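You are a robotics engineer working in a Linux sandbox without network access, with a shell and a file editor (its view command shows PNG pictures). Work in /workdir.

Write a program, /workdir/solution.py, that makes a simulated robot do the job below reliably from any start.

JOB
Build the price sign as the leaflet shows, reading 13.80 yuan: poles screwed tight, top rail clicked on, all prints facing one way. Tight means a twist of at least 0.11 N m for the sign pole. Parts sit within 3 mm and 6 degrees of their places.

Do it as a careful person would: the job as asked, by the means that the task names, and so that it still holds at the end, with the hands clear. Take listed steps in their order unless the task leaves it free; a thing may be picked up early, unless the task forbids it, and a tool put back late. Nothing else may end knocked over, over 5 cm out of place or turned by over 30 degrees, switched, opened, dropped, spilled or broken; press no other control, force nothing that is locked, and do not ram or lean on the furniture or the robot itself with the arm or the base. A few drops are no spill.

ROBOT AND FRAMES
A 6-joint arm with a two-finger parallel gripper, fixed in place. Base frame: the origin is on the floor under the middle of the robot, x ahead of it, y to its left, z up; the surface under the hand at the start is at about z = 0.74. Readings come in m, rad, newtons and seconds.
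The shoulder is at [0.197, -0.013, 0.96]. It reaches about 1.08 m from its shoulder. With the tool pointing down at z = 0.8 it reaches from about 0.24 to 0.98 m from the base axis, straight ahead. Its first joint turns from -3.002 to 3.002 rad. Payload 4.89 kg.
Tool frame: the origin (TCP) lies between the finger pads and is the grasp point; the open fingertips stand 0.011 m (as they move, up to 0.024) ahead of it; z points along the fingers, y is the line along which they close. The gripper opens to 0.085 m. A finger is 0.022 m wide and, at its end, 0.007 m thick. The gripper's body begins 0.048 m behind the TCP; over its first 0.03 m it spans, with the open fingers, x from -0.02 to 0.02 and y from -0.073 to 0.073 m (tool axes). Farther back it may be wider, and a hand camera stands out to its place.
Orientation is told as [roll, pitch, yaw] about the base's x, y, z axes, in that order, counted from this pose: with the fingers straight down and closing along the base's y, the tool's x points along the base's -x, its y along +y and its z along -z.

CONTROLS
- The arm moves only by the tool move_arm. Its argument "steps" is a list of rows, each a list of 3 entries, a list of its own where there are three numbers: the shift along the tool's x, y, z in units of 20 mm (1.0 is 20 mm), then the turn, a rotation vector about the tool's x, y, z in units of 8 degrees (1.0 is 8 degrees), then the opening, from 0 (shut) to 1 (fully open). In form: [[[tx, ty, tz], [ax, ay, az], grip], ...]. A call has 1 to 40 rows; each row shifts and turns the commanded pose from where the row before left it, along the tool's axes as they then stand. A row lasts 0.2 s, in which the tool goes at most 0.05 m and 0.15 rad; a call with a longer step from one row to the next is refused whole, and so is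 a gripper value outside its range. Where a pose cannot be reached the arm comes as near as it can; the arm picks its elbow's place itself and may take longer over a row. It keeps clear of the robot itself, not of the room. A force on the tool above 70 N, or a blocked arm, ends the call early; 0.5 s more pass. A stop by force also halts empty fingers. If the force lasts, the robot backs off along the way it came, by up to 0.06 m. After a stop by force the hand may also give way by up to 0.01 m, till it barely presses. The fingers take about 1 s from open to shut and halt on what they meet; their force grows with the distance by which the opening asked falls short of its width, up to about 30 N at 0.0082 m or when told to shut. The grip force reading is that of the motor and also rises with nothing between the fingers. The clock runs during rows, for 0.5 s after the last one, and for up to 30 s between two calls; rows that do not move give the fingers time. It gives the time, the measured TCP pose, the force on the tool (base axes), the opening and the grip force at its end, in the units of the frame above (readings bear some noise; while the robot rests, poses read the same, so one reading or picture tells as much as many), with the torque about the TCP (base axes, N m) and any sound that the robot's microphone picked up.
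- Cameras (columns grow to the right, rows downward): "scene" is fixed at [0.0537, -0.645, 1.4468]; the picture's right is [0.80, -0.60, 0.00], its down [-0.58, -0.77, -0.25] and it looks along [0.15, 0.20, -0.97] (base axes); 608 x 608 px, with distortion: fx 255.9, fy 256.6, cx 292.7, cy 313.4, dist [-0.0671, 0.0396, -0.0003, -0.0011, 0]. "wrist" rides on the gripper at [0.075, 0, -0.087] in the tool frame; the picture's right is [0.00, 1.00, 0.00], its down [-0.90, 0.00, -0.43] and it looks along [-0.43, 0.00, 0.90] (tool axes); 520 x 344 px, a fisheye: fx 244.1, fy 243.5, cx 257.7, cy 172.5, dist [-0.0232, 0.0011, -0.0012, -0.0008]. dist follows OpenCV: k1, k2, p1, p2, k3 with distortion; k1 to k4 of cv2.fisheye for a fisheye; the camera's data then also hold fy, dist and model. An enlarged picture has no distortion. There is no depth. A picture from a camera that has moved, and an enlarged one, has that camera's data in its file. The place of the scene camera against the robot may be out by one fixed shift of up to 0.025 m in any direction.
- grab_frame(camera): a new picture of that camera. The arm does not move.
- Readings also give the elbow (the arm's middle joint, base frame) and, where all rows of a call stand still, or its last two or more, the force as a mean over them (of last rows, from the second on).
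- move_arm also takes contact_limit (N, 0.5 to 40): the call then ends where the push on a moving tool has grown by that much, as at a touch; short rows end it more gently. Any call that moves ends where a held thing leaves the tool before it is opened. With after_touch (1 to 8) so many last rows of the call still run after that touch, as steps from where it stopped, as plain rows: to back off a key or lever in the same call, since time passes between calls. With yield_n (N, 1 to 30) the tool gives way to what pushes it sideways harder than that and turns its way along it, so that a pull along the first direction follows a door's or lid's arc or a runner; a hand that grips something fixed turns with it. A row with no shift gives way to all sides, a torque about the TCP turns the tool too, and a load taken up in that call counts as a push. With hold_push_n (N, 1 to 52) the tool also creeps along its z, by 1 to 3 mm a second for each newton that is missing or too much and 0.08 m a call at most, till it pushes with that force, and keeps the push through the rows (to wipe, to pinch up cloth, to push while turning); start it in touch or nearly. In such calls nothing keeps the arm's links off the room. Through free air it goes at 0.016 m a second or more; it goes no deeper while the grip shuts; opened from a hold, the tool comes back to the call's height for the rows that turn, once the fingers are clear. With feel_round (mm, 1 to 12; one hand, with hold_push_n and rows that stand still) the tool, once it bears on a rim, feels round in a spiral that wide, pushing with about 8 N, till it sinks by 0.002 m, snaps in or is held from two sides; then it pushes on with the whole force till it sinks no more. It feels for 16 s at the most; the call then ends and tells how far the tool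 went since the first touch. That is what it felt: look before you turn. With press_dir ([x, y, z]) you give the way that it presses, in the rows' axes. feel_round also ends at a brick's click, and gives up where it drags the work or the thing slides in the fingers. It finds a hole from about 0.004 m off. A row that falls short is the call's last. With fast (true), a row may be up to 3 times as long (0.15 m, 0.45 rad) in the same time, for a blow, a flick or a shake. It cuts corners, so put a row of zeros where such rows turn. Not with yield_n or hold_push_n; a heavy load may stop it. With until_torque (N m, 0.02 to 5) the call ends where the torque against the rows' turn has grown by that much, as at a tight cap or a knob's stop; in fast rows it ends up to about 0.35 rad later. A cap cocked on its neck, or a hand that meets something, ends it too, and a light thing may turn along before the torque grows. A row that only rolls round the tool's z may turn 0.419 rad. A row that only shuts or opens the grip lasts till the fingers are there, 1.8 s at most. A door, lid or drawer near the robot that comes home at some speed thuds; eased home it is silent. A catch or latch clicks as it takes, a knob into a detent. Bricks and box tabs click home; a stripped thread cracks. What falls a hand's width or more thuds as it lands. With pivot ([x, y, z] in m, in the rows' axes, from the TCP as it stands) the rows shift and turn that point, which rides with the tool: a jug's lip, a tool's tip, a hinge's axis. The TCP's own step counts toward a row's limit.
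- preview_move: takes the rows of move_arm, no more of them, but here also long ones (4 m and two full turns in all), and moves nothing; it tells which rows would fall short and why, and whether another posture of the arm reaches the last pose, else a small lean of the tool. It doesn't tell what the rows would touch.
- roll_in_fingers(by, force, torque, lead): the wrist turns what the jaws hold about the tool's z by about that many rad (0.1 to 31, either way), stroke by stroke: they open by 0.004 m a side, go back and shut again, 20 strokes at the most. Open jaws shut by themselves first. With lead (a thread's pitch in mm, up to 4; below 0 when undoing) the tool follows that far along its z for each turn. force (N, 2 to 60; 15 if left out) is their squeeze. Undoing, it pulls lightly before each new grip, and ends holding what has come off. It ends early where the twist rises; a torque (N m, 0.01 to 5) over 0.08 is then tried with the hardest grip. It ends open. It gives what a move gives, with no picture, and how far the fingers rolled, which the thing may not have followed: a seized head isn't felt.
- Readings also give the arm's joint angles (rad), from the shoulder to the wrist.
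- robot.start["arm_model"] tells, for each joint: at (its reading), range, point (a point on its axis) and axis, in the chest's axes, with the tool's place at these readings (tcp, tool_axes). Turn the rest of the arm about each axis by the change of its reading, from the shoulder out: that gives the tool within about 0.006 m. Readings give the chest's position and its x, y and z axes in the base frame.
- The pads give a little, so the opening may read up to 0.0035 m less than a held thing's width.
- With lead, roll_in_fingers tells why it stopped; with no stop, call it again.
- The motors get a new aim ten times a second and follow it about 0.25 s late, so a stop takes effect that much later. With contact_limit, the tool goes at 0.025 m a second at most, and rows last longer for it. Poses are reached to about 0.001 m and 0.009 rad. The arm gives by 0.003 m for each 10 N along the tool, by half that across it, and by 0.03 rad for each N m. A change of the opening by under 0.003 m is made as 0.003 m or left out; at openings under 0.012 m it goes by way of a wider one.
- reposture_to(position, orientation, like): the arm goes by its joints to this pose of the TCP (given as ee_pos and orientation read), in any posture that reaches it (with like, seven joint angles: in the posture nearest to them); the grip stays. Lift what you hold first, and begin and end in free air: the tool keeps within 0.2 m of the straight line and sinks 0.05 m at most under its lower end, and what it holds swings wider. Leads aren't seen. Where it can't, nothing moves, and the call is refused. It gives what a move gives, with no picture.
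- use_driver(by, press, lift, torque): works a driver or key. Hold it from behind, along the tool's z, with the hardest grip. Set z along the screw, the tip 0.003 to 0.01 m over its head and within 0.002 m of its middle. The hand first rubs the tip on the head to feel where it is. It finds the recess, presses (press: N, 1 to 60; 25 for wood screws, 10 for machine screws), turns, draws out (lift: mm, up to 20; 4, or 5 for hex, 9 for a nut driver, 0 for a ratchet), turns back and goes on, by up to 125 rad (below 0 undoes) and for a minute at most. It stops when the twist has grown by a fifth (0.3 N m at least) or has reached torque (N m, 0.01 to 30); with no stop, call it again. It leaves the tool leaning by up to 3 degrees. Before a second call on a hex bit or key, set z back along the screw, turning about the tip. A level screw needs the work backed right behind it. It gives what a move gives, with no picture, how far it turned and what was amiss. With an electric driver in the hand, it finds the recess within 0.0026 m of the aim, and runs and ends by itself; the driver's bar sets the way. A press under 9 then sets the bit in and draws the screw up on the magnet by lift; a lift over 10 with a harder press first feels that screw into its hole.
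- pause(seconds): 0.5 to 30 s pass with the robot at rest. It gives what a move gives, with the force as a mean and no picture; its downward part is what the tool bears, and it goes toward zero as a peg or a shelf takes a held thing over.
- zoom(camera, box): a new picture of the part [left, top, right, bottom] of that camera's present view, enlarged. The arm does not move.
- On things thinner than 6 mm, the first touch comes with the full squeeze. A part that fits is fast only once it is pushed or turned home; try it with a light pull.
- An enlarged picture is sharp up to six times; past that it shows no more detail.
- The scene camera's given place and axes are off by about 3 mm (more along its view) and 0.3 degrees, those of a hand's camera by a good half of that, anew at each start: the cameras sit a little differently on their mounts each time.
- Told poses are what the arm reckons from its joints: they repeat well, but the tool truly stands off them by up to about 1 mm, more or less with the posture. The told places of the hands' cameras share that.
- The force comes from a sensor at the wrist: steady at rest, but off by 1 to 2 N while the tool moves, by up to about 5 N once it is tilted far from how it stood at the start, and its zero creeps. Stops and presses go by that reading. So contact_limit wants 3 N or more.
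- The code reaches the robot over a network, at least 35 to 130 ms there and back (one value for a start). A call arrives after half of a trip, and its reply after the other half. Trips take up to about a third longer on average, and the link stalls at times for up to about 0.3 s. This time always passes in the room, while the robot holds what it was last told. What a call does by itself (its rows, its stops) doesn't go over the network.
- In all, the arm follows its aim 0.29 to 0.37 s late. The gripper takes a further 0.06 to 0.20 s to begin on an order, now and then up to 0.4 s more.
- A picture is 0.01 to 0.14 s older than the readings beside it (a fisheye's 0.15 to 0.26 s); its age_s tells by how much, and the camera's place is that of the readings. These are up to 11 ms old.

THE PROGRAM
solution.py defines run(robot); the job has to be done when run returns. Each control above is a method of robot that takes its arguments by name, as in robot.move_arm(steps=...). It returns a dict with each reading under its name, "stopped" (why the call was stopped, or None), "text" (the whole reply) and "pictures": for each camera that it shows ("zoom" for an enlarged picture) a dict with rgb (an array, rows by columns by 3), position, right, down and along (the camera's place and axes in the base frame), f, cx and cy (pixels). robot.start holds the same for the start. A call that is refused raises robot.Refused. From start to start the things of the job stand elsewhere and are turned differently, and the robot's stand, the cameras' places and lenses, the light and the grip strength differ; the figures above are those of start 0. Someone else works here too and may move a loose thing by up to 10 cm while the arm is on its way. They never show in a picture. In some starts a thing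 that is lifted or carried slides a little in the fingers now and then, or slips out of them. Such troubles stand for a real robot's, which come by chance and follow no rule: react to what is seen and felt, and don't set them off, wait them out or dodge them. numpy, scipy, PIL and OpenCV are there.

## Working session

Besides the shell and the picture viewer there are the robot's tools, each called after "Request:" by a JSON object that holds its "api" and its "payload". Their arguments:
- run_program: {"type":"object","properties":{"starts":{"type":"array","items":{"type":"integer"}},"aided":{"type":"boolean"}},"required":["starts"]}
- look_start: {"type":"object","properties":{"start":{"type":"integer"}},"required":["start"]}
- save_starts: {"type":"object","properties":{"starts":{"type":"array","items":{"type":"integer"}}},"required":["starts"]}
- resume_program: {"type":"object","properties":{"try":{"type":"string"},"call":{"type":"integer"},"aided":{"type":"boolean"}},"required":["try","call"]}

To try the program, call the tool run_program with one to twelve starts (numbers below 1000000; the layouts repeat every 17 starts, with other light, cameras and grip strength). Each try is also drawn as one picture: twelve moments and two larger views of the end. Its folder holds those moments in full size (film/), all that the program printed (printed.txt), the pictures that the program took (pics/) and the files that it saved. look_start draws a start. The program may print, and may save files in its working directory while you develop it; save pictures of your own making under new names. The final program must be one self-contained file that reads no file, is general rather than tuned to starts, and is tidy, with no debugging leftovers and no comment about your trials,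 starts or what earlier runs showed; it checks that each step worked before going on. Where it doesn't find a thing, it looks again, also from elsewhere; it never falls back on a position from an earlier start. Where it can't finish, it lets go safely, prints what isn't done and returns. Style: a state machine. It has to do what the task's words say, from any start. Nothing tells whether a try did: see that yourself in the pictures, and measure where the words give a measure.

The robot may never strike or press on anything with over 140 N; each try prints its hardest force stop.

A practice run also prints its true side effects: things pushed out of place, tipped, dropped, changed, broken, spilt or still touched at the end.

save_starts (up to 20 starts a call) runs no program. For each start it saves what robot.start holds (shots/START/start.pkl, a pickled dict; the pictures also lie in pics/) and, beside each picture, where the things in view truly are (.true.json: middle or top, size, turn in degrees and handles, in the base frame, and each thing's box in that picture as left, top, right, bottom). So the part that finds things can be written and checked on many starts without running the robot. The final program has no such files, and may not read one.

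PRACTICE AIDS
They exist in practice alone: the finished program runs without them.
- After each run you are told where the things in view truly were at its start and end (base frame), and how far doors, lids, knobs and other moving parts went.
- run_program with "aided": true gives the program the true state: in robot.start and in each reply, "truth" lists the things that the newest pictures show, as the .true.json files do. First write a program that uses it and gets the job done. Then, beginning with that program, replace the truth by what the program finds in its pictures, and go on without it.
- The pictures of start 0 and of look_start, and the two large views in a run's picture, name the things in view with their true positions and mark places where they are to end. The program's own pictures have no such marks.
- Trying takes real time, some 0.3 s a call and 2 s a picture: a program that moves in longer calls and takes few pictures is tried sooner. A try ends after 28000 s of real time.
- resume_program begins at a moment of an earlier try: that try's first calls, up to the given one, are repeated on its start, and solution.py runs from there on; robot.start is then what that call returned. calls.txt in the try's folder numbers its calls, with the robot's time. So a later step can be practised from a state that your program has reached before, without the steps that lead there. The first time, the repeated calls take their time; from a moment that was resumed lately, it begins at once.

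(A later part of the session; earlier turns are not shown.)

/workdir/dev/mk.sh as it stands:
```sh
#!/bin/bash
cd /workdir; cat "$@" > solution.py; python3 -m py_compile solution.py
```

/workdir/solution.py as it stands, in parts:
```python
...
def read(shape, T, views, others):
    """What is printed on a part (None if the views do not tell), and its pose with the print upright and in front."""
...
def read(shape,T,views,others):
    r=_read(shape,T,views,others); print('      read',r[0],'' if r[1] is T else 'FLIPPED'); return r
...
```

```bash
cd /workdir && for r in runs/048_*; do grep -B4 -E "has shifted" $r/log.txt | grep -E "fit .* inspect|shifted" | sed "s|^|$(basename $r) |" | tr -s ' ' | cut -c1-170; done; dev/lg 048_start99 220 | grep -B14 -A12 "stopped on its way"
```

```text
048_start83 fit 36 inspect FRAME BAD 0.34 0.33 88 [-1.3 5.9 -2.6] [2.3 0.8 0.8] ERR! [ 1.7 9.2 10.5] tilt 2/4
048_start83 fit 37 inspect FRAME BAD 0.34 0.33 88 [-1.3 5.9 -2.6] [2.3 0.8 0.8] ERR! [ 1.7 9.2 10.5] tilt 2/4
048_start83 fit 38 inspect FRAME OK 0.77 0.60 206 [ -4.7 -3.6 -12.5] [-0.7 3.4 -1.4] ERR [0.1 1.5 0.9] tilt 4/4
048_start83 PLACE: the frame has shifted in the fingers
048_start92 fit 47 inspect FRAME OK 0.93 0.82 100 [-0.5 0.1 -1.9] [0.2 0.9 0.1] ERR! [-1.2 0.4 4.3] tilt 1/4
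048_start92 PLACE: the frame has shifted in the fingers
048_start92 fit 50 inspect FRAME OK 0.63 0.59 69 [ 4.1 -0.4 -1.9] [-0.1 -5.7 -0.5] ERR! [-1.9 0.3 12.7] tilt 5/2
048_start92 fit 51 inspect FRAME OK 0.63 0.59 69 [ 4.1 -0.4 -1.9] [-0.1 -5.7 -0.5] ERR! [-1.9 0.3 12.7] tilt 5/2
048_start92 fit 52 inspect FRAME OK 0.96 0.95 110 [-7. 0.2 -7.7] [ 0.3 10.2 -0.5] ERR [-0. 0.6 0.1] tilt 1/2
048_start92 PLACE: the frame has shifted in the fingers
048_start94 fit 40 inspect FRAME OK 1.00 0.91 98 [ 1.5 0. -2.7] [ 0.2 -1.7 0. ] ERR [0.8 0.2 1.2] tilt 2/3
048_start94 PLACE: the frame has shifted in the fingers
== recover call 487 t 944
 fit 90 settle STAND OK 0.95 0.93 290 [0.3 0. 1.9] [-0.1 0. 0.1] ERR [ 1.1 -1.4 -1.2] tilt 0/0
 fit 91 settle FRAME OK 0.84 0.71 368 [-0. 0. -1.1] [-0. 0.2 -0. ] ERR [ 0.4 -1. 0.3] tilt 0/0
== find call 495 t 958
 guesses top rail [-159 741 751] [-165 738 759] [-164 736 761] [-156 744 751] [-163 747 755]
 fit 92 settle RAIL OK 0.89 0.84 336 [ 0.6 -0.8 0.6] [-0.4 0.2 0.4] ERR [-0.8 -0.6 0.9] tilt 93/90
== plan call 503 t 970
 plan top rail rough=True w=18 open=[36, 36] goal=False carrier=None z=[ 0. -0.9 -0.4] p=[92. 19.1 32.3]
== take call 503 t 970
 fit 93 approach RAIL OK 0.97 0.88 180 [ 0.2 -1.9 -0.8] [-3.4 0.2 -0.3] ERR [-0.5 -1.2 0.1] tilt 90/90
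 [510] mv{6, cl7} [-0.0823, 0.7955, 0.7689]; F[-0.7, 0.3, 1.1]; gap 0.0361
 fit 94 inspect RAIL OK 0.91 0.86 134 [ 0.1 -0.6 -1.6] [-0.5 -0.1 0.2] ERR [-0.2 -1.4 -1.3] tilt 89/90
== place call 514 t 993
 [516] mv{40} [-0.009, 0.2453, 1.0186]; F[-0.8, 2.0, 0.4]; gap 0.0179; out of reach, approached as far as the arm can: row 30 (row 30: the arm would meet the robots body; short by 0.014 m and 0.07 rad)
PLACE: the arm was stopped on its way
== recover call 516 t 1000
 fit 95 inspect RAIL OK 0.94 0.88 137 [-0.1 0.2 1.2] [-1.6 0.1 0.1] ERR [ 0.1 0.5 -0.5] tilt 6/7
 fit 96 settle STAND OK 0.88 0.87 269 [-1.4 0.3 -0.9] [0.2 0.1 0. ] ERR [-0.2 -1.2 -2. ] tilt 0/0
 fit 97 settle FRAME OK 0.85 0.81 425 [-0.3 0.4 -0.3] [-0.3 0.2 0. ] ERR [-1. -0.6 -0.8] tilt 0/0
== plan call 526 t 1013
 plan top rail rough=True w=18 open=[36] goal=False carrier=None z=[-0. -0.9 -0.5] p=[92. 17.7 33.4]
== place call 526 t 1013
 fit 98 inspect RAIL BAD 0.13 0.27 19 [ 0.2 -0.5 -0.9] [ 0.4 -0.1 0.2] ERR [-0.2 3.1 -0.6] tilt 91/91
 fit 99 inspect RAIL BAD 0.13 0.27 19 [ 0.2 -0.5 -0.9] [ 0.4 -0.1 0.2] ERR [-0.2 3.1 -0.6] tilt 91/91
 fit 100 inspect RAIL OK 0.95 0.92 135 [ 0.1 -5.3 -1. ] [0.2 0.2 3.2] ERR [-0.3 -1.6 -0.6] tilt 90/91
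 height 6.3 off [0.5 6.3]
 [535] mv{6, cl4} [-0.03, 0.8362, 0.7675]; F[-0.6, 0.3, 0.7]; gap 0.0179; TOUCH 6
```

```bash
cd /workdir && for r in runs/048_*; do dev/lg $(basename $r) 200 | grep -B7 -A7 -E "slipped out" | grep -E "plan |slipped|thud|guesses|left the tool" | sed "s|^|$(basename $r | cut -c10-) |" | cut -c1-190; done
```

```text
1000 == plan call 366 t 795
1000  plan tile rough=False w=8 open=[26, 26] goal=True carrier=frame z=[ 0. 0. -1.] p=[ 0. 0. 70.5]
1000  [377] mv{19} [0.2153, 0.554, 0.9158]; F[0.1, 0.4, 0.7]; gap 0.0; stopped in row 9: the held thing left the tool;cp is now the measured one
1000 PLACE: the part slipped out of the fingers
1000  guesses tile [288 549 746] [288 550 751]
1000  [569] mv{15} [-0.1078, 0.7902, 0.8027]; F[1.3, 0.5, 0.0]; gap 0.0; stopped in row 15: the held thing left the tool;cp is now the measured one
1000 PLACE: the part slipped out of the fingers
1000  guesses top rail [-110 783 751] [-114 789 755] [-107 785 761] [-106 787 751] [-108 781 757]
83 == plan call 222 t 610
83  plan frame rough=True w=14 open=[32] goal=False carrier=None z=[ 0.1 -0.6 -0.8] p=[-116.6 12.3 93.1]
83  [225] mv{6} [0.1338, 0.8075, 0.8633]; F[0.5, 0.2, 0.6]; gap 0.0; stopped in row 6: the held thing left the tool;cp is now the measured one
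83 PLACE: the part slipped out of the fingers
83  guesses frame [ 51 884 752] [ 53 883 754] [ 27 869 752] [ 26 869 752] [ 49 881 770]
83 == plan call 261 t 680
83  plan frame rough=True w=14 open=[32, 32] goal=False carrier=None z=[ 0. -0.9 -0.4] p=[115. 20.2 77.3]
83  [335] mv{40} [0.3574, 0.4687, 0.8983]; F[1.3, 3.3, -3.6]; gap 0.0; stopped in row 40: the held thing left the tool;cp is now the measured one
83 PLACE: the part slipped out of the fingers
83  guesses frame [246 340 752] [246 339 754] [250 347 774] [249 367 752] [248 344 775]
83 == plan call 371 t 816
92 == plan call 387 t 898
92  plan frame rough=True w=4 open=[22] goal=False carrier=None z=[ 0. -0. -1.] p=[-8.4 7.1 76.9]
92  [389] mv{40} [0.3094, 0.6229, 1.0273]; F[0.1, -0.8, 0.4]; gap 0.0; heard: thud; stopped in row 17: the held thing left the tool;cp is now the measured one
92 PLACE: the part slipped out of the fingers
92  guesses frame [246 580 760] [246 580 760] [248 581 770] [265 602 763] [266 601 758]
92 == plan call 425 t 956
92 == plan call 768 t 1508
92  plan name card rough=False w=4 open=[22, 22] goal=True carrier=frame z=[ 0.3 0. -1. ] p=[-6.3 0. 59.6]
92  [777] mv{6} [0.7413, 0.5466, 0.8565]; F[-1.0, -0.4, 0.4]; gap 0.0; stopped in row 6: the held thing left the tool;cp is now the measured one
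92 TAKE: the part slipped out of the fingers
92  guesses name card [746 545 790] [777 538 795] [749 538 773] [745 546 792]
94 == plan call 69 t 108
94  plan pole rough=False w=22 open=[40, 40] goal=True carrier=base z=[-0.9 0. -0.5] p=[18. 0. 54.1]
94  [78] mv{6} [0.7576, 0.045, 0.8044]; F[0.1, -0.7, -0.5]; gap 0.0; stopped in row 5: the held thing left the tool;cp is now the measured one
94 TAKE: the part slipped out of the fingers
94  guesses pole [787 50 750] [794 41 750] [725 198 886] [726 193 900] [654 164 781]
94 == plan call 115 t 176
94 == plan call 418 t 898
94  plan tile rough=False w=8 open=[26, 26] goal=True carrier=frame z=[ 0. 0. -1.] p=[ 0. 0. 70.5]
94  [429] mv{23} [0.7063, 0.261, 1.0067]; F[0.8, -0.7, 0.1]; gap 0.0; heard: thud; stopped in row 13: the held thing left the tool;cp is now the measured one
94 PLACE: the part slipped out of the fingers
94  guesses tile [747 375 766] [746 376 771] [753 378 752]
94 == plan call 543 t 1089
94  plan top rail rough=True w=18 open=[36, 36] goal=False carrier=None z=[ 0. -0.9 -0.4] p=[92. 19.1 32.3]
94  [553] mv{6} [0.7535, -0.1256, 0.8063]; F[0.2, -0.5, -0.7]; gap 0.0; stopped in row 5: the held thing left the tool;cp is now the measured one
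94 TAKE: the part slipped out of the fingers
94  guesses top rail [ 722 -215 751] [ 723 -216 749] [ 717 -215 759] [ 720 -216 757] [ 720 -213 757]
99 == plan call 113 t 275
99  plan pole rough=False w=22 open=[40, 40] goal=True carrier=base z=[-0.8 0. -0.6] p=[15.6 0. 57.6]
99  [122] mv{6} [0.3499, 0.7084, 0.8164]; F[-1.2, 0.2, 0.7]; gap 0.0; stopped in row 6: the held thing left the tool;cp is now the measured one
99 TAKE: the part slipped out of the fingers
99  guesses pole [269 724 752] [271 735 752]
99 == plan call 159 t 335
```

```bash
cd /workdir && dev/lg 048_start83 190 | awk '/Done: screw on the second/{f=1} /Done: set the frame/{f=0} f' | grep -v -E "settle (STAND|BASE)" | head -90
```

```text
Done: screw on the second pole.
== find call 190 t 550
 fit 33 settle FRAME OK 0.99 0.94 593 [-0.6 -0.4 -0.6] [ 0.1 0.2 -0.1] ERR [0.5 0.1 0.2] tilt 0/0
== plan call 198 t 558
 plan frame rough=True w=14 open=[32, 32] goal=False carrier=None z=[ 0. -0.6 -0.8] p=[-115. 12. 87.1]
== take call 198 t 558
 fit 34 approach FRAME OK 0.99 0.93 290 [-0.7 -0.1 0.3] [-0.1 -0.1 0. ] ERR [-0.2 0.1 0.3] tilt 0/0
 [205] mv{7, cl7} [0.7847, 0.6564, 0.8271]; F[0.9, -1.1, -0.3]; gap 0.0316
 fit 35 inspect FRAME OK 0.97 0.89 247 [-0.3 -0.6 -0.4] [-0.1 0.3 -0.2] ERR [-0.3 -0. 0.6] tilt 0/0
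== place call 209 t 584
 fit 36 inspect FRAME BAD 0.34 0.33 88 [-1.3 5.9 -2.6] [2.3 0.8 0.8] ERR! [ 1.7 9.2 10.5] tilt 2/4
 fit 37 inspect FRAME BAD 0.34 0.33 88 [-1.3 5.9 -2.6] [2.3 0.8 0.8] ERR! [ 1.7 9.2 10.5] tilt 2/4
 fit 38 inspect FRAME OK 0.77 0.60 206 [ -4.7 -3.6 -12.5] [-0.7 3.4 -1.4] ERR [0.1 1.5 0.9] tilt 4/4
PLACE: the frame has shifted in the fingers
== recover call 213 t 592
 fit 39 inspect FRAME OK 0.92 0.92 250 [-0.1 -0.3 -0.5] [ 0.4 0.2 -0.1] ERR [0.1 0.8 0.3] tilt 4/4
== plan call 222 t 610
 plan frame rough=True w=14 open=[32] goal=False carrier=None z=[ 0.1 -0.6 -0.8] p=[-116.6 12.3 93.1]
== place call 222 t 610
 [225] mv{6} [0.1338, 0.8075, 0.8633]; F[0.5, 0.2, 0.6]; gap 0.0; stopped in row 6: the held thing left the tool;cp is now the measured one
PLACE: the part slipped out of the fingers
== recover call 225 t 627
 guesses frame [ 51 884 752] [ 53 883 754] [ 27 869 752] [ 26 869 752] [ 49 881 770]
 fit 41 settle FRAME OK 0.98 0.98 491 [-1.4 0.3 0.2] [0.7 0.4 0.5] ERR [ 0.3 0.6 -0.1] tilt 95/96
== find call 253 t 668
 fit 43 settle FRAME OK 0.89 0.91 504 [0. 0.2 0.1] [0.4 0. 0.1] ERR [0.4 0.3 0.1] tilt 96/96
== plan call 261 t 680
 plan frame rough=True w=56 open=[74, 74] goal=False carrier=None z=[ 0.3 -1. 0. ] p=[15.3 12.3 27.8]
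== take call 261 t 680
 fit 44 approach FRAME OK 0.97 0.97 186 [-0.2 0.3 0. ] [-0.2 -0. -0. ] ERR [0.2 0.7 0.1] tilt 96/96
 [268] mv{7, cl7} [0.0324, 0.8894, 0.7653]; F[0.3, 0.8, -0.6]; gap 0.074
 fit 45 inspect FRAME OK 0.99 0.97 100 [ 1.1 -0. -0.1] [ 0.4 0.1 -0.2] ERR [ 0.6 -0. 0.4] tilt 96/96
== place call 272 t 699
 fit 46 inspect FRAME OK 0.99 0.97 102 [ 0.2 -3.2 0.1] [0.3 0.1 3.3] ERR [ 0.9 -0. 0.6] tilt 96/96
 height 6.1 off [-0.1 6. ]
 [296] mv{6, cl4} [-0.0035, 0.5049, 0.7683]; F[1.0, -0.7, -1.0]; gap 0.0559; TOUCH 6
 height 0.3 off [-0.4 0.2]
== find call 298 t 720
 fit 47 settle FRAME OK 0.94 0.95 491 [-0.6 -0.9 -1. ] [-0.2 -0.2 -0.3] ERR [-0.6 0. -0.5] tilt 96/96
== plan call 306 t 731
 plan frame rough=True w=14 open=[32, 32] goal=False carrier=None z=[ 0. -0.9 -0.4] p=[115. 20.2 77.3]
== take call 306 t 731
 fit 48 approach FRAME OK 0.90 0.88 238 [0.4 0.2 1.4] [-0.1 0.2 -0.2] ERR [-0.1 0.5 0.8] tilt 96/96
 [313] mv{7, cl7} [0.0313, 0.3988, 0.7683]; F[0.3, -0.9, 0.1]; gap 0.0324
 fit 49 inspect FRAME OK 0.91 0.90 201 [ 0.2 -0.4 -0.8] [ 0.3 -0.2 0.2] ERR [0.7 0.7 0.1] tilt 96/96
== place call 317 t 752
 [335] mv{40} [0.3574, 0.4687, 0.8983]; F[1.3, 3.3, -3.6]; gap 0.0; stopped in row 40: the held thing left the tool;cp is now the measured one
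PLACE: the part slipped out of the fingers
== recover call 335 t 764
 guesses frame [246 340 752] [246 339 754] [250 347 774] [249 367 752] [248 344 775]
 fit 50 settle FRAME OK 0.88 0.90 456 [0.1 2.2 0.4] [ 6.3 -0.3 0.1] ERR [-0.6 -1.5 0.2] tilt 96/96
== find call 363 t 806
 fit 52 settle FRAME OK 0.97 0.97 507 [ 0.7 -0.3 0.4] [ 0.3 -0. 0. ] ERR [-0.2 -0.1 -0.6] tilt 97/96
== plan call 371 t 816
 plan frame rough=True w=14 open=[32, 32] goal=False carrier=None z=[ 0. -0.9 -0.4] p=[115. 20.2 77.3]
== take call 371 t 816
 fit 53 approach FRAME OK 0.76 0.82 202 [-0.2 -0.7 1.7] [-0.2 0.1 -0.1] ERR [-0.1 0. 0.7] tilt 96/96
 [378] mv{7, cl7} [0.3552, 0.2879, 0.767]; F[-0.1, -0.8, 0.8]; gap 0.0321
 fit 54 inspect FRAME OK 0.94 0.90 210 [-0.2 0.3 -0.2] [0.3 0.2 0.2] ERR [0.5 0.4 0.9] tilt 97/97
== place call 382 t 836
 fit 55 inspect FRAME OK 0.87 0.82 194 [ 0.1 0.1 -0.1] [ 0.2 -0.1 0. ] ERR [ 0.5 0.5 -0.1] tilt 0/0
 height 4.5 off [-0.3 -0.4]
 [390] mv{5, cl4} [0.0715, 0.3994, 0.8176]; F[1.5, 3.8, -2.4]; gap 0.014; TOUCH 5
 height 0.3 off [-0.9 -0.5]
== find call 392 t 853
 fit 56 settle FRAME OK 0.89 0.84 502 [-0.2 0.1 -0.4] [0.1 0. 0.2] ERR [ 0.7 0.2 -0.5] tilt 0/0
== plan call 400 t 861
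 plan frame rough=False w=4 open=[22, 22] goal=True carrier=base z=[ 0. 0. -1.] p=[-5.1 6.6 54.4]
== take call 400 t 861
 fit 57 approach FRAME OK 0.95 0.89 165 [-0.6 -0.5 -0. ] [ 0.1 0.1 -0.1] ERR [ 0.2 -0.2 -0. ] tilt 0/0
 [407] mv{7, cl7} [-0.023, 0.4748, 0.7942]; F[-0.2, 0.7, -0.5]; gap 0.0224
== place call 409 t 876
 fit 58 inspect FRAME OK 0.96 0.94 89 [-0.4 0. 0.4] [0.1 0.1 0.1] ERR [ 0.3 -0.7 0.3] tilt 0/0
 fit 59 inspect FRAME OK 0.79 0.88 74 [-0. 0.1 0.5] [ 0.1 0.1 -0. ] ERR [ 0.5 -0.2 0.6] tilt 0/0
 fit 60 inspect FRAME OK 0.79 0.88 74 [-0. 0.1 0.5] [ 0.1 0.1 -0. ] ERR [ 0.5 -0.2 0.6] tilt 0/0
 fit 61 inspect FRAME OK 0.79 0.88 74 [-0. 0.1 0.5] [ 0.1 0.1 -0. ] ERR [ 0.5 -0.2 0.6] tilt 0/0
 fit 62 line_up STAND OK 0.98 0.97 165 [-0.2 0.4 -0.3] [ 0.1 -0.1 0.1] ERR [-0.3 -0.2 -0.9] tilt 0/0
 height 19.4 off [-0.5 -0.1]
 [419] mv{13, cl4} [0.5004, 0.59, 0.8764]; F[-0.6, -0.3, 0.5]; gap 0.0041; TOUCH 12
 height 1.8 off [-0.4 -0.2]
== check call 421 t 898
 fit 64 settle FRAME OK 0.89 0.83 474 [-0.3 0.4 0.5] [-0. 0.2 -0. ] ERR [-0.7 -0.7 0.1] tilt 0/0
 error frame 0.5 0.5 0.2°
```

```bash
cd /workdir && dev/lg 048_start92 190 | awk '/Done: screw on the second/{f=1} /Done: set the frame/{f=0} f' | grep -v -E "settle (STAND|BASE)" | head -80
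```

```text
Done: screw on the second pole.
== find call 341 t 824
 fit 44 settle FRAME OK 0.95 0.88 516 [ 0.4 -0.1 -0.1] [-0.1 -0. -0.2] ERR [ 0.9 -0.1 -0.4] tilt 0/0
== plan call 349 t 836
 plan frame rough=False w=4 open=[22, 22] goal=True carrier=base z=[ 0. 0. -1.] p=[-5.1 6.6 54.4]
== take call 349 t 836
 fit 45 approach FRAME OK 0.99 0.95 188 [ 0.3 -0.2 -0.1] [-0. -0.1 -0.1] ERR [ 1. -0.3 -0.1] tilt 0/0
 [356] mv{6, cl7} [0.0553, 0.7588, 0.7942]; F[-0.3, 0.2, 0.6]; gap 0.0224
== place call 358 t 851
 fit 46 inspect FRAME OK 0.90 0.76 94 [ 0.7 0.6 -4.1] [ 0.5 -2.7 0.3] ERR! [-1.4 0.5 6.5] tilt 3/1
 fit 47 inspect FRAME OK 0.93 0.82 100 [-0.5 0.1 -1.9] [0.2 0.9 0.1] ERR! [-1.2 0.4 4.3] tilt 1/4
PLACE: the frame has shifted in the fingers
== recover call 365 t 861
 fit 48 inspect FRAME OK 0.94 0.85 100 [-0.4 -0.4 -2. ] [-0.1 1.2 -0.3] ERR [-0.7 0.1 2.3] tilt 2/4
== plan call 374 t 874
 plan frame rough=False w=4 open=[22] goal=True carrier=base z=[-0. -0. -1.] p=[-4.4 6.8 62.3]
== place call 374 t 874
 fit 50 inspect FRAME OK 0.63 0.59 69 [ 4.1 -0.4 -1.9] [-0.1 -5.7 -0.5] ERR! [-1.9 0.3 12.7] tilt 5/2
 fit 51 inspect FRAME OK 0.63 0.59 69 [ 4.1 -0.4 -1.9] [-0.1 -5.7 -0.5] ERR! [-1.9 0.3 12.7] tilt 5/2
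 fit 52 inspect FRAME OK 0.96 0.95 110 [-7. 0.2 -7.7] [ 0.3 10.2 -0.5] ERR [-0. 0.6 0.1] tilt 1/2
PLACE: the frame has shifted in the fingers
== recover call 378 t 882
 fit 53 inspect FRAME OK 0.95 0.93 119 [-0.3 0.1 -0.4] [ 0.1 0.3 -0. ] ERR [-0.1 0.6 -0.3] tilt 2/2
== plan call 387 t 898
 plan frame rough=True w=4 open=[22] goal=False carrier=None z=[ 0. -0. -1.] p=[-8.4 7.1 76.9]
== place call 387 t 898
 [389] mv{40} [0.3094, 0.6229, 1.0273]; F[0.1, -0.8, 0.4]; gap 0.0; heard: thud; stopped in row 17: the held thing left the tool;cp is now the measured one
PLACE: the part slipped out of the fingers
== recover call 389 t 906
 guesses frame [246 580 760] [246 580 760] [248 581 770] [265 602 763] [266 601 758]
 fit 55 settle FRAME OK 0.97 0.93 526 [ 0.6 2.2 -0.2] [3.8 0.3 0.1] ERR [-0.4 -0.6 -0.2] tilt 82/82
== find call 417 t 946
 fit 57 settle FRAME OK 0.98 0.97 590 [-0.4 -0.4 0. ] [-0.4 0. -0.1] ERR [-0.7 -0.5 -0.2] tilt 82/82
== plan call 425 t 956
 plan frame rough=True w=14 open=[32, 32] goal=False carrier=None z=[ 0. -0.7 -0.7] p=[115. 15.3 84.3]
== take call 425 t 956
 fit 58 approach FRAME OK 0.83 0.84 91 [-0. 0. -0.1] [ 0.2 -0. 0. ] ERR [-0.7 -0.2 -0.3] tilt 82/82
 [432] mv{6, cl7} [0.3127, 0.4768, 0.7816]; F[-2.6, 1.7, 2.2]; gap 0.032
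 fit 59 inspect FRAME OK 0.81 0.84 208 [-0.3 -0.3 -0.6] [-0.1 0.1 -0.1] ERR [-1.1 0.6 -1.1] tilt 82/82
 fit 60 inspect FRAME OK 0.81 0.84 208 [-0.3 -0.3 -0.6] [-0.1 0.1 -0.1] ERR [-1.1 0.6 -1.1] tilt 82/82
 fit 61 inspect FRAME OK 0.81 0.84 208 [-0.3 -0.3 -0.6] [-0.1 0.1 -0.1] ERR [-1.1 0.6 -1.1] tilt 82/82
== place call 436 t 979
 fit 62 inspect FRAME OK 0.95 0.89 269 [ 0.8 -7.2 -2.9] [-3.7 -0.5 1. ] ERR [-0.7 0.3 -0.2] tilt 4/4
 height 4.7 off [-0.3 -0.3]
 [444] mv{5, cl4} [0.0745, 0.6147, 0.8262]; F[0.8, -1.1, -0.7]; gap 0.014; TOUCH 5
 height -0.9 off [-0.9 -0.4]
== find call 446 t 1000
 fit 63 settle FRAME OK 0.74 0.76 441 [-0.1 0.3 1.9] [-0. 0. -0.1] ERR [-0.4 0.8 -0.2] tilt 0/0
== plan call 454 t 1008
 plan frame rough=False w=4 open=[22, 22] goal=True carrier=base z=[ 0. 0. -1.] p=[-5.1 6.6 54.4]
== take call 454 t 1008
 fit 64 approach FRAME OK 1.00 0.93 171 [-0.5 0.2 -0.1] [0.2 0.1 0.1] ERR [-0.8 0.9 -0.1] tilt 0/0
 [461] mv{6, cl7} [-0.0166, 0.6941, 0.7947]; F[-0.2, -0.4, 0.7]; gap 0.0224
== place call 463 t 1025
 fit 65 inspect FRAME OK 0.96 0.90 78 [-0.8 0. -0.2] [-0.1 0.2 0. ] ERR [-0.4 0.9 -0.4] tilt 0/0
 fit 66 inspect FRAME OK 0.94 0.80 77 [-0.1 -0.2 -0.7] [-0.1 -0.4 0.1] ERR [-0.9 0.3 -1. ] tilt 0/0
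 fit 67 line_up STAND OK 0.98 0.95 167 [-0.1 0.3 0.2] [ 0. -0. -0.1] ERR [-0.4 0.9 -0.4] tilt 0/0
 height 19.0 off [-0.2 -0.5]
 [473] mv{12, cl4} [0.5017, 0.5885, 0.8768]; F[0.1, -0.4, 1.1]; gap 0.004; TOUCH 12
 height -0.1 off [ 0.1 -0.8]
== check call 475 t 1044
 fit 69 settle FRAME OK 0.93 0.85 453 [ 0.1 -0. 1.3] [ 0.2 -0.1 -0.3] ERR [-0.2 0.8 0.4] tilt 0/0
 error frame 0.1 1.3 0.3°
```

```bash
cd /workdir && cat src/h_zzprints.py; ls runs/048_start94/pics/*zoom*.png | tail -2; python - <<'EOF'
import glob,cv2,numpy as np
ims=[]
for r in ('048_start94','048_start1001'):
    f=sorted(glob.glob(f'/workdir/runs/{r}/pics/*zoom*.png'))[-2]; ims.append(cv2.resize(cv2.imread(f),(700,700)))
cv2.imwrite('/workdir/pics/m.png',np.hstack(ims))
EOF
```

```text
# ---------------------------------------------------------------- reading prints

SEGMENTS = {"a": (-6, 46, 6, 46), "b": (8.5, 44, 8.5, 31), "c": (8.5, 27, 8.5, 14), "d": (-6, 12, 6, 12),
            "e": (-8.5, 27, -8.5, 14), "f": (-8.5, 44, -8.5, 31), "g": (-6, 29, 6, 29), "i": (0, 44, 0, 14),
            "j": (0, 29, 0, 14), "k": (-7.5, 44, 0, 31), "l": (7.5, 44, 0, 31), "m": (-6, 21.5, 6, 21.5)}
GLYPHS = {"0": "abcdef", "1": "i", "2": "abdeg", "3": "abcdg", "4": "bcfg", "5": "acdfg", "6": "acdefg", "7": "abc",
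          "8": "abcdefg", "9": "abcdfg", "Y": "gjklm"}


@functools.lru_cache(maxsize=None)
def prints_of(shape):
    """Points on the front face, and how dark each print makes them."""
    x, z = np.meshgrid(np.arange(-14, 15.0), np.arange(5, 54.0)) if shape is TILE else \
        np.meshgrid(np.arange(-76, 77.0, 2), np.arange(4, 57.0, 2))

    def stroke(x0, z0, x1, z1, width):
        s = np.clip(((x - x0) * (x1 - x0) + (z - z0) * (z1 - z0)) / ((x1 - x0) ** 2 + (z1 - z0) ** 2), 0, 1)
        return rise(np.hypot(x - x0 - s * (x1 - x0), z - z0 - s * (z1 - z0)), width / 2 + 1.5, width / 2 - 1.5)

    if shape is TILE:
        prints = {glyph: 0.75 * np.max([stroke(*SEGMENTS[k], 5.5) for k in keys], 0) for glyph, keys in GLYPHS.items()}
    else:
        prints = {"name": 0.6 * (x < -39) * (z > 13) + 0.25 * (np.abs(x - 20) < 47) * (np.abs(z - 36) < 17)}
    return np.stack([x * MM, np.full(x.shape, shape.low[1]), z * MM], -1), prints


def ink(shape, T, views, others):
    """How dark the front face is at a pose, point by point, and how well each point was seen."""
    pts = apply(T, prints_of(shape)[0])
    total, weight = 0, np.zeros(pts.shape[:2])
    for view in views:
        eye, uv = view.pose[:3, 3], view.project(pts)
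        facing = -T[:3, 1] @ unit(eye - pts.mean((0, 1)))
        if facing > 0.25:
            screens = list(others) + view.hand + view.load
            seen = view.within(uv) & ~hidden(eye, pts.reshape(-1, 3), screens, MM).reshape(weight.shape)
            seen = cv2.erode(seen.astype(np.uint8), np.ones((3, 3), np.uint8))
            seen[seen.mean(1) < 0.7] = 0
            green = view.colours(uv)[..., 1]
            paper = np.percentile(green * seen, 92, axis=1, keepdims=True)
            total = total + facing ** 2 * seen * np.clip(1 - green / (paper + 1), 0, 1)
            weight += facing ** 2 * seen
    return total / np.maximum(weight, 1e-6), np.minimum(1, weight / 0.3)


def read(shape, T, views, others):
    """What is printed on a part (None if the views do not tell), and its pose with the print upright and in front."""
    poses = lookalikes(shape, T)
    faces = [ink(shape, U, views, others) for U in poses]
    found = []
    for k in range(4):
        (front, seen), (back, behind) = faces[k], faces[k ^ 3]
        for name, expected in prints_of(shape)[1].items():
            misfit = np.mean(seen * (front - expected) ** 2) + np.mean(behind * back ** 2)
            found.append(((misfit + 0.002) * (2 if k else 1), name, k))
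    misfit, name, k = min(found)
    clear = faces[k][1].mean() > 0.3 and all(misfit < 0.75 * f[0] for f in found if f[1] != name and f[2] == k)
    return name if clear else None, poses[k]
runs/048_start94/pics/809_zoom.png
runs/048_start94/pics/813_zoom.png
```

View /workdir/pics/m.png

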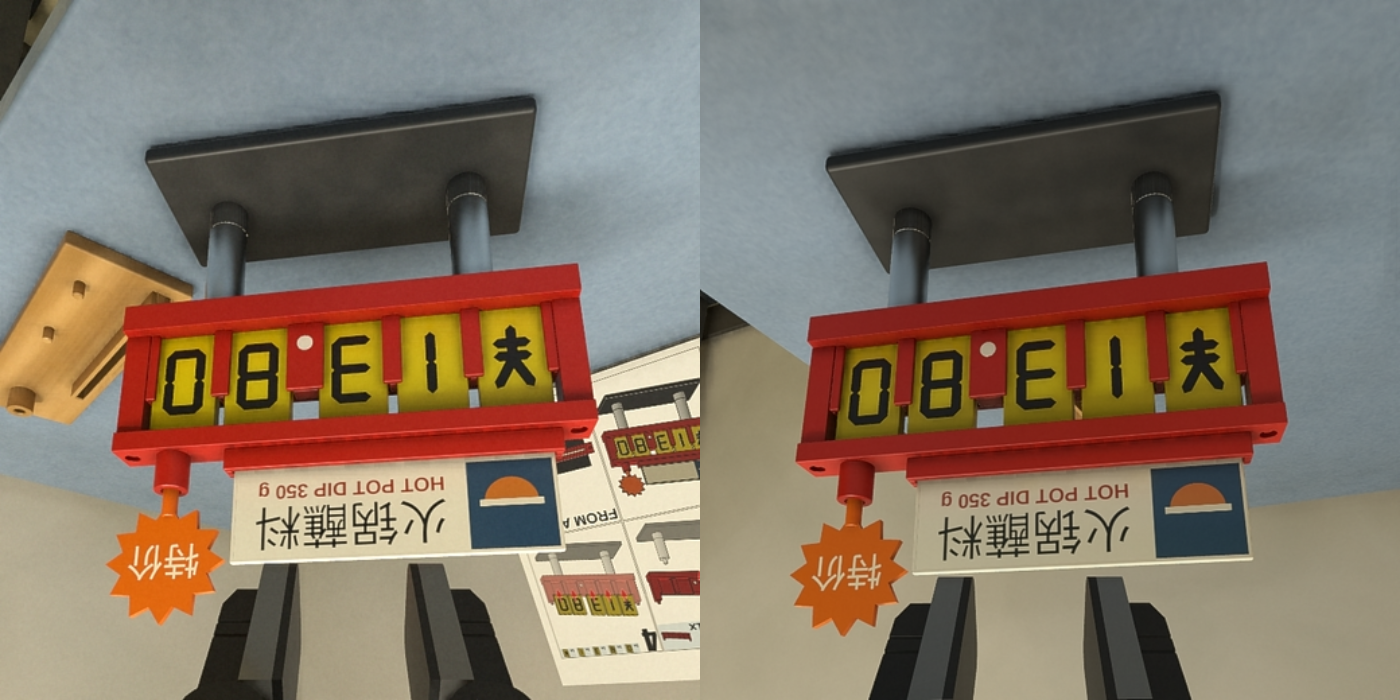

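```bash
cd /workdir && rm -rf src_048 && cp -r src src_048 && dev/mk.sh src/[a-l]_*.py && cp solution.py dev/final_049.py && python -c "import ast;ast.parse(open('solution.py').read())" && wc -l solution.py && head -30 solution.py && grep -n -i -E "open\(|pickle|truth|trial|start [0-9]|debug|todo:|print\(" solution.py; awk 'length>130' solution.py | wc -l
```

```text
2488 solution.py
import collections
import enum
import functools
import heapq
import itertools
import math
import re

import cv2
import numpy as np
from scipy.spatial import cKDTree
from scipy.spatial.transform import Rotation

MM = 1e-3
DEG = math.pi / 180
EX, EY, EZ = np.eye(3)
DOWN = np.diag([-1.0, 1.0, -1.0])


# ---------------------------------------------------------------- geometry

def unit(v):
    v = np.asarray(v, float)
    return v / max(np.linalg.norm(v), 1e-12)


def turn(v):
    return cv2.Rodrigues(np.asarray(v, float))[0]


749:        """Move to the pose within reach at which the edges best meet peaks, by ever finer random trials.
771:            trials = np.vstack([best, best[rng.integers(len(best), size=len(steps))] + steps])
772:            score = 0.05 * np.minimum((trials @ lifts.T + above).min(1) / MM + 1.5, 0)
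773:            score -= 0.004 * np.sum((trials + off) @ self.prior * (trials + off), 1)
778:                column = np.rint(Jv @ trials.T * scale[:, None]).astype(int) + near.shape[1] // 2
780:            best = trials[np.argsort(-score)[:40]]
1262:                    trial = about @ twist(x) @ inv(about) @ T
1263:                    score = self.overlap(shape, trial)[0]
1264:                    if score > best and (not loose or apply(trial, shape.hulls[0])[:, 2].min() > TABLE - 3 * MM):
1265:                        best, T = score, trial
2198:                print(f"{state.name}: {trouble}")
2219:        if not self.todo:
2412:        print(f"Done: {step.words}.")
2432:        if not self.todo:
2433:            print("The sign is built.")
2470:        print("Not done: " + ("; ".join(step.words for step in self.todo) or "the last look at the sign") + ".")
0
```

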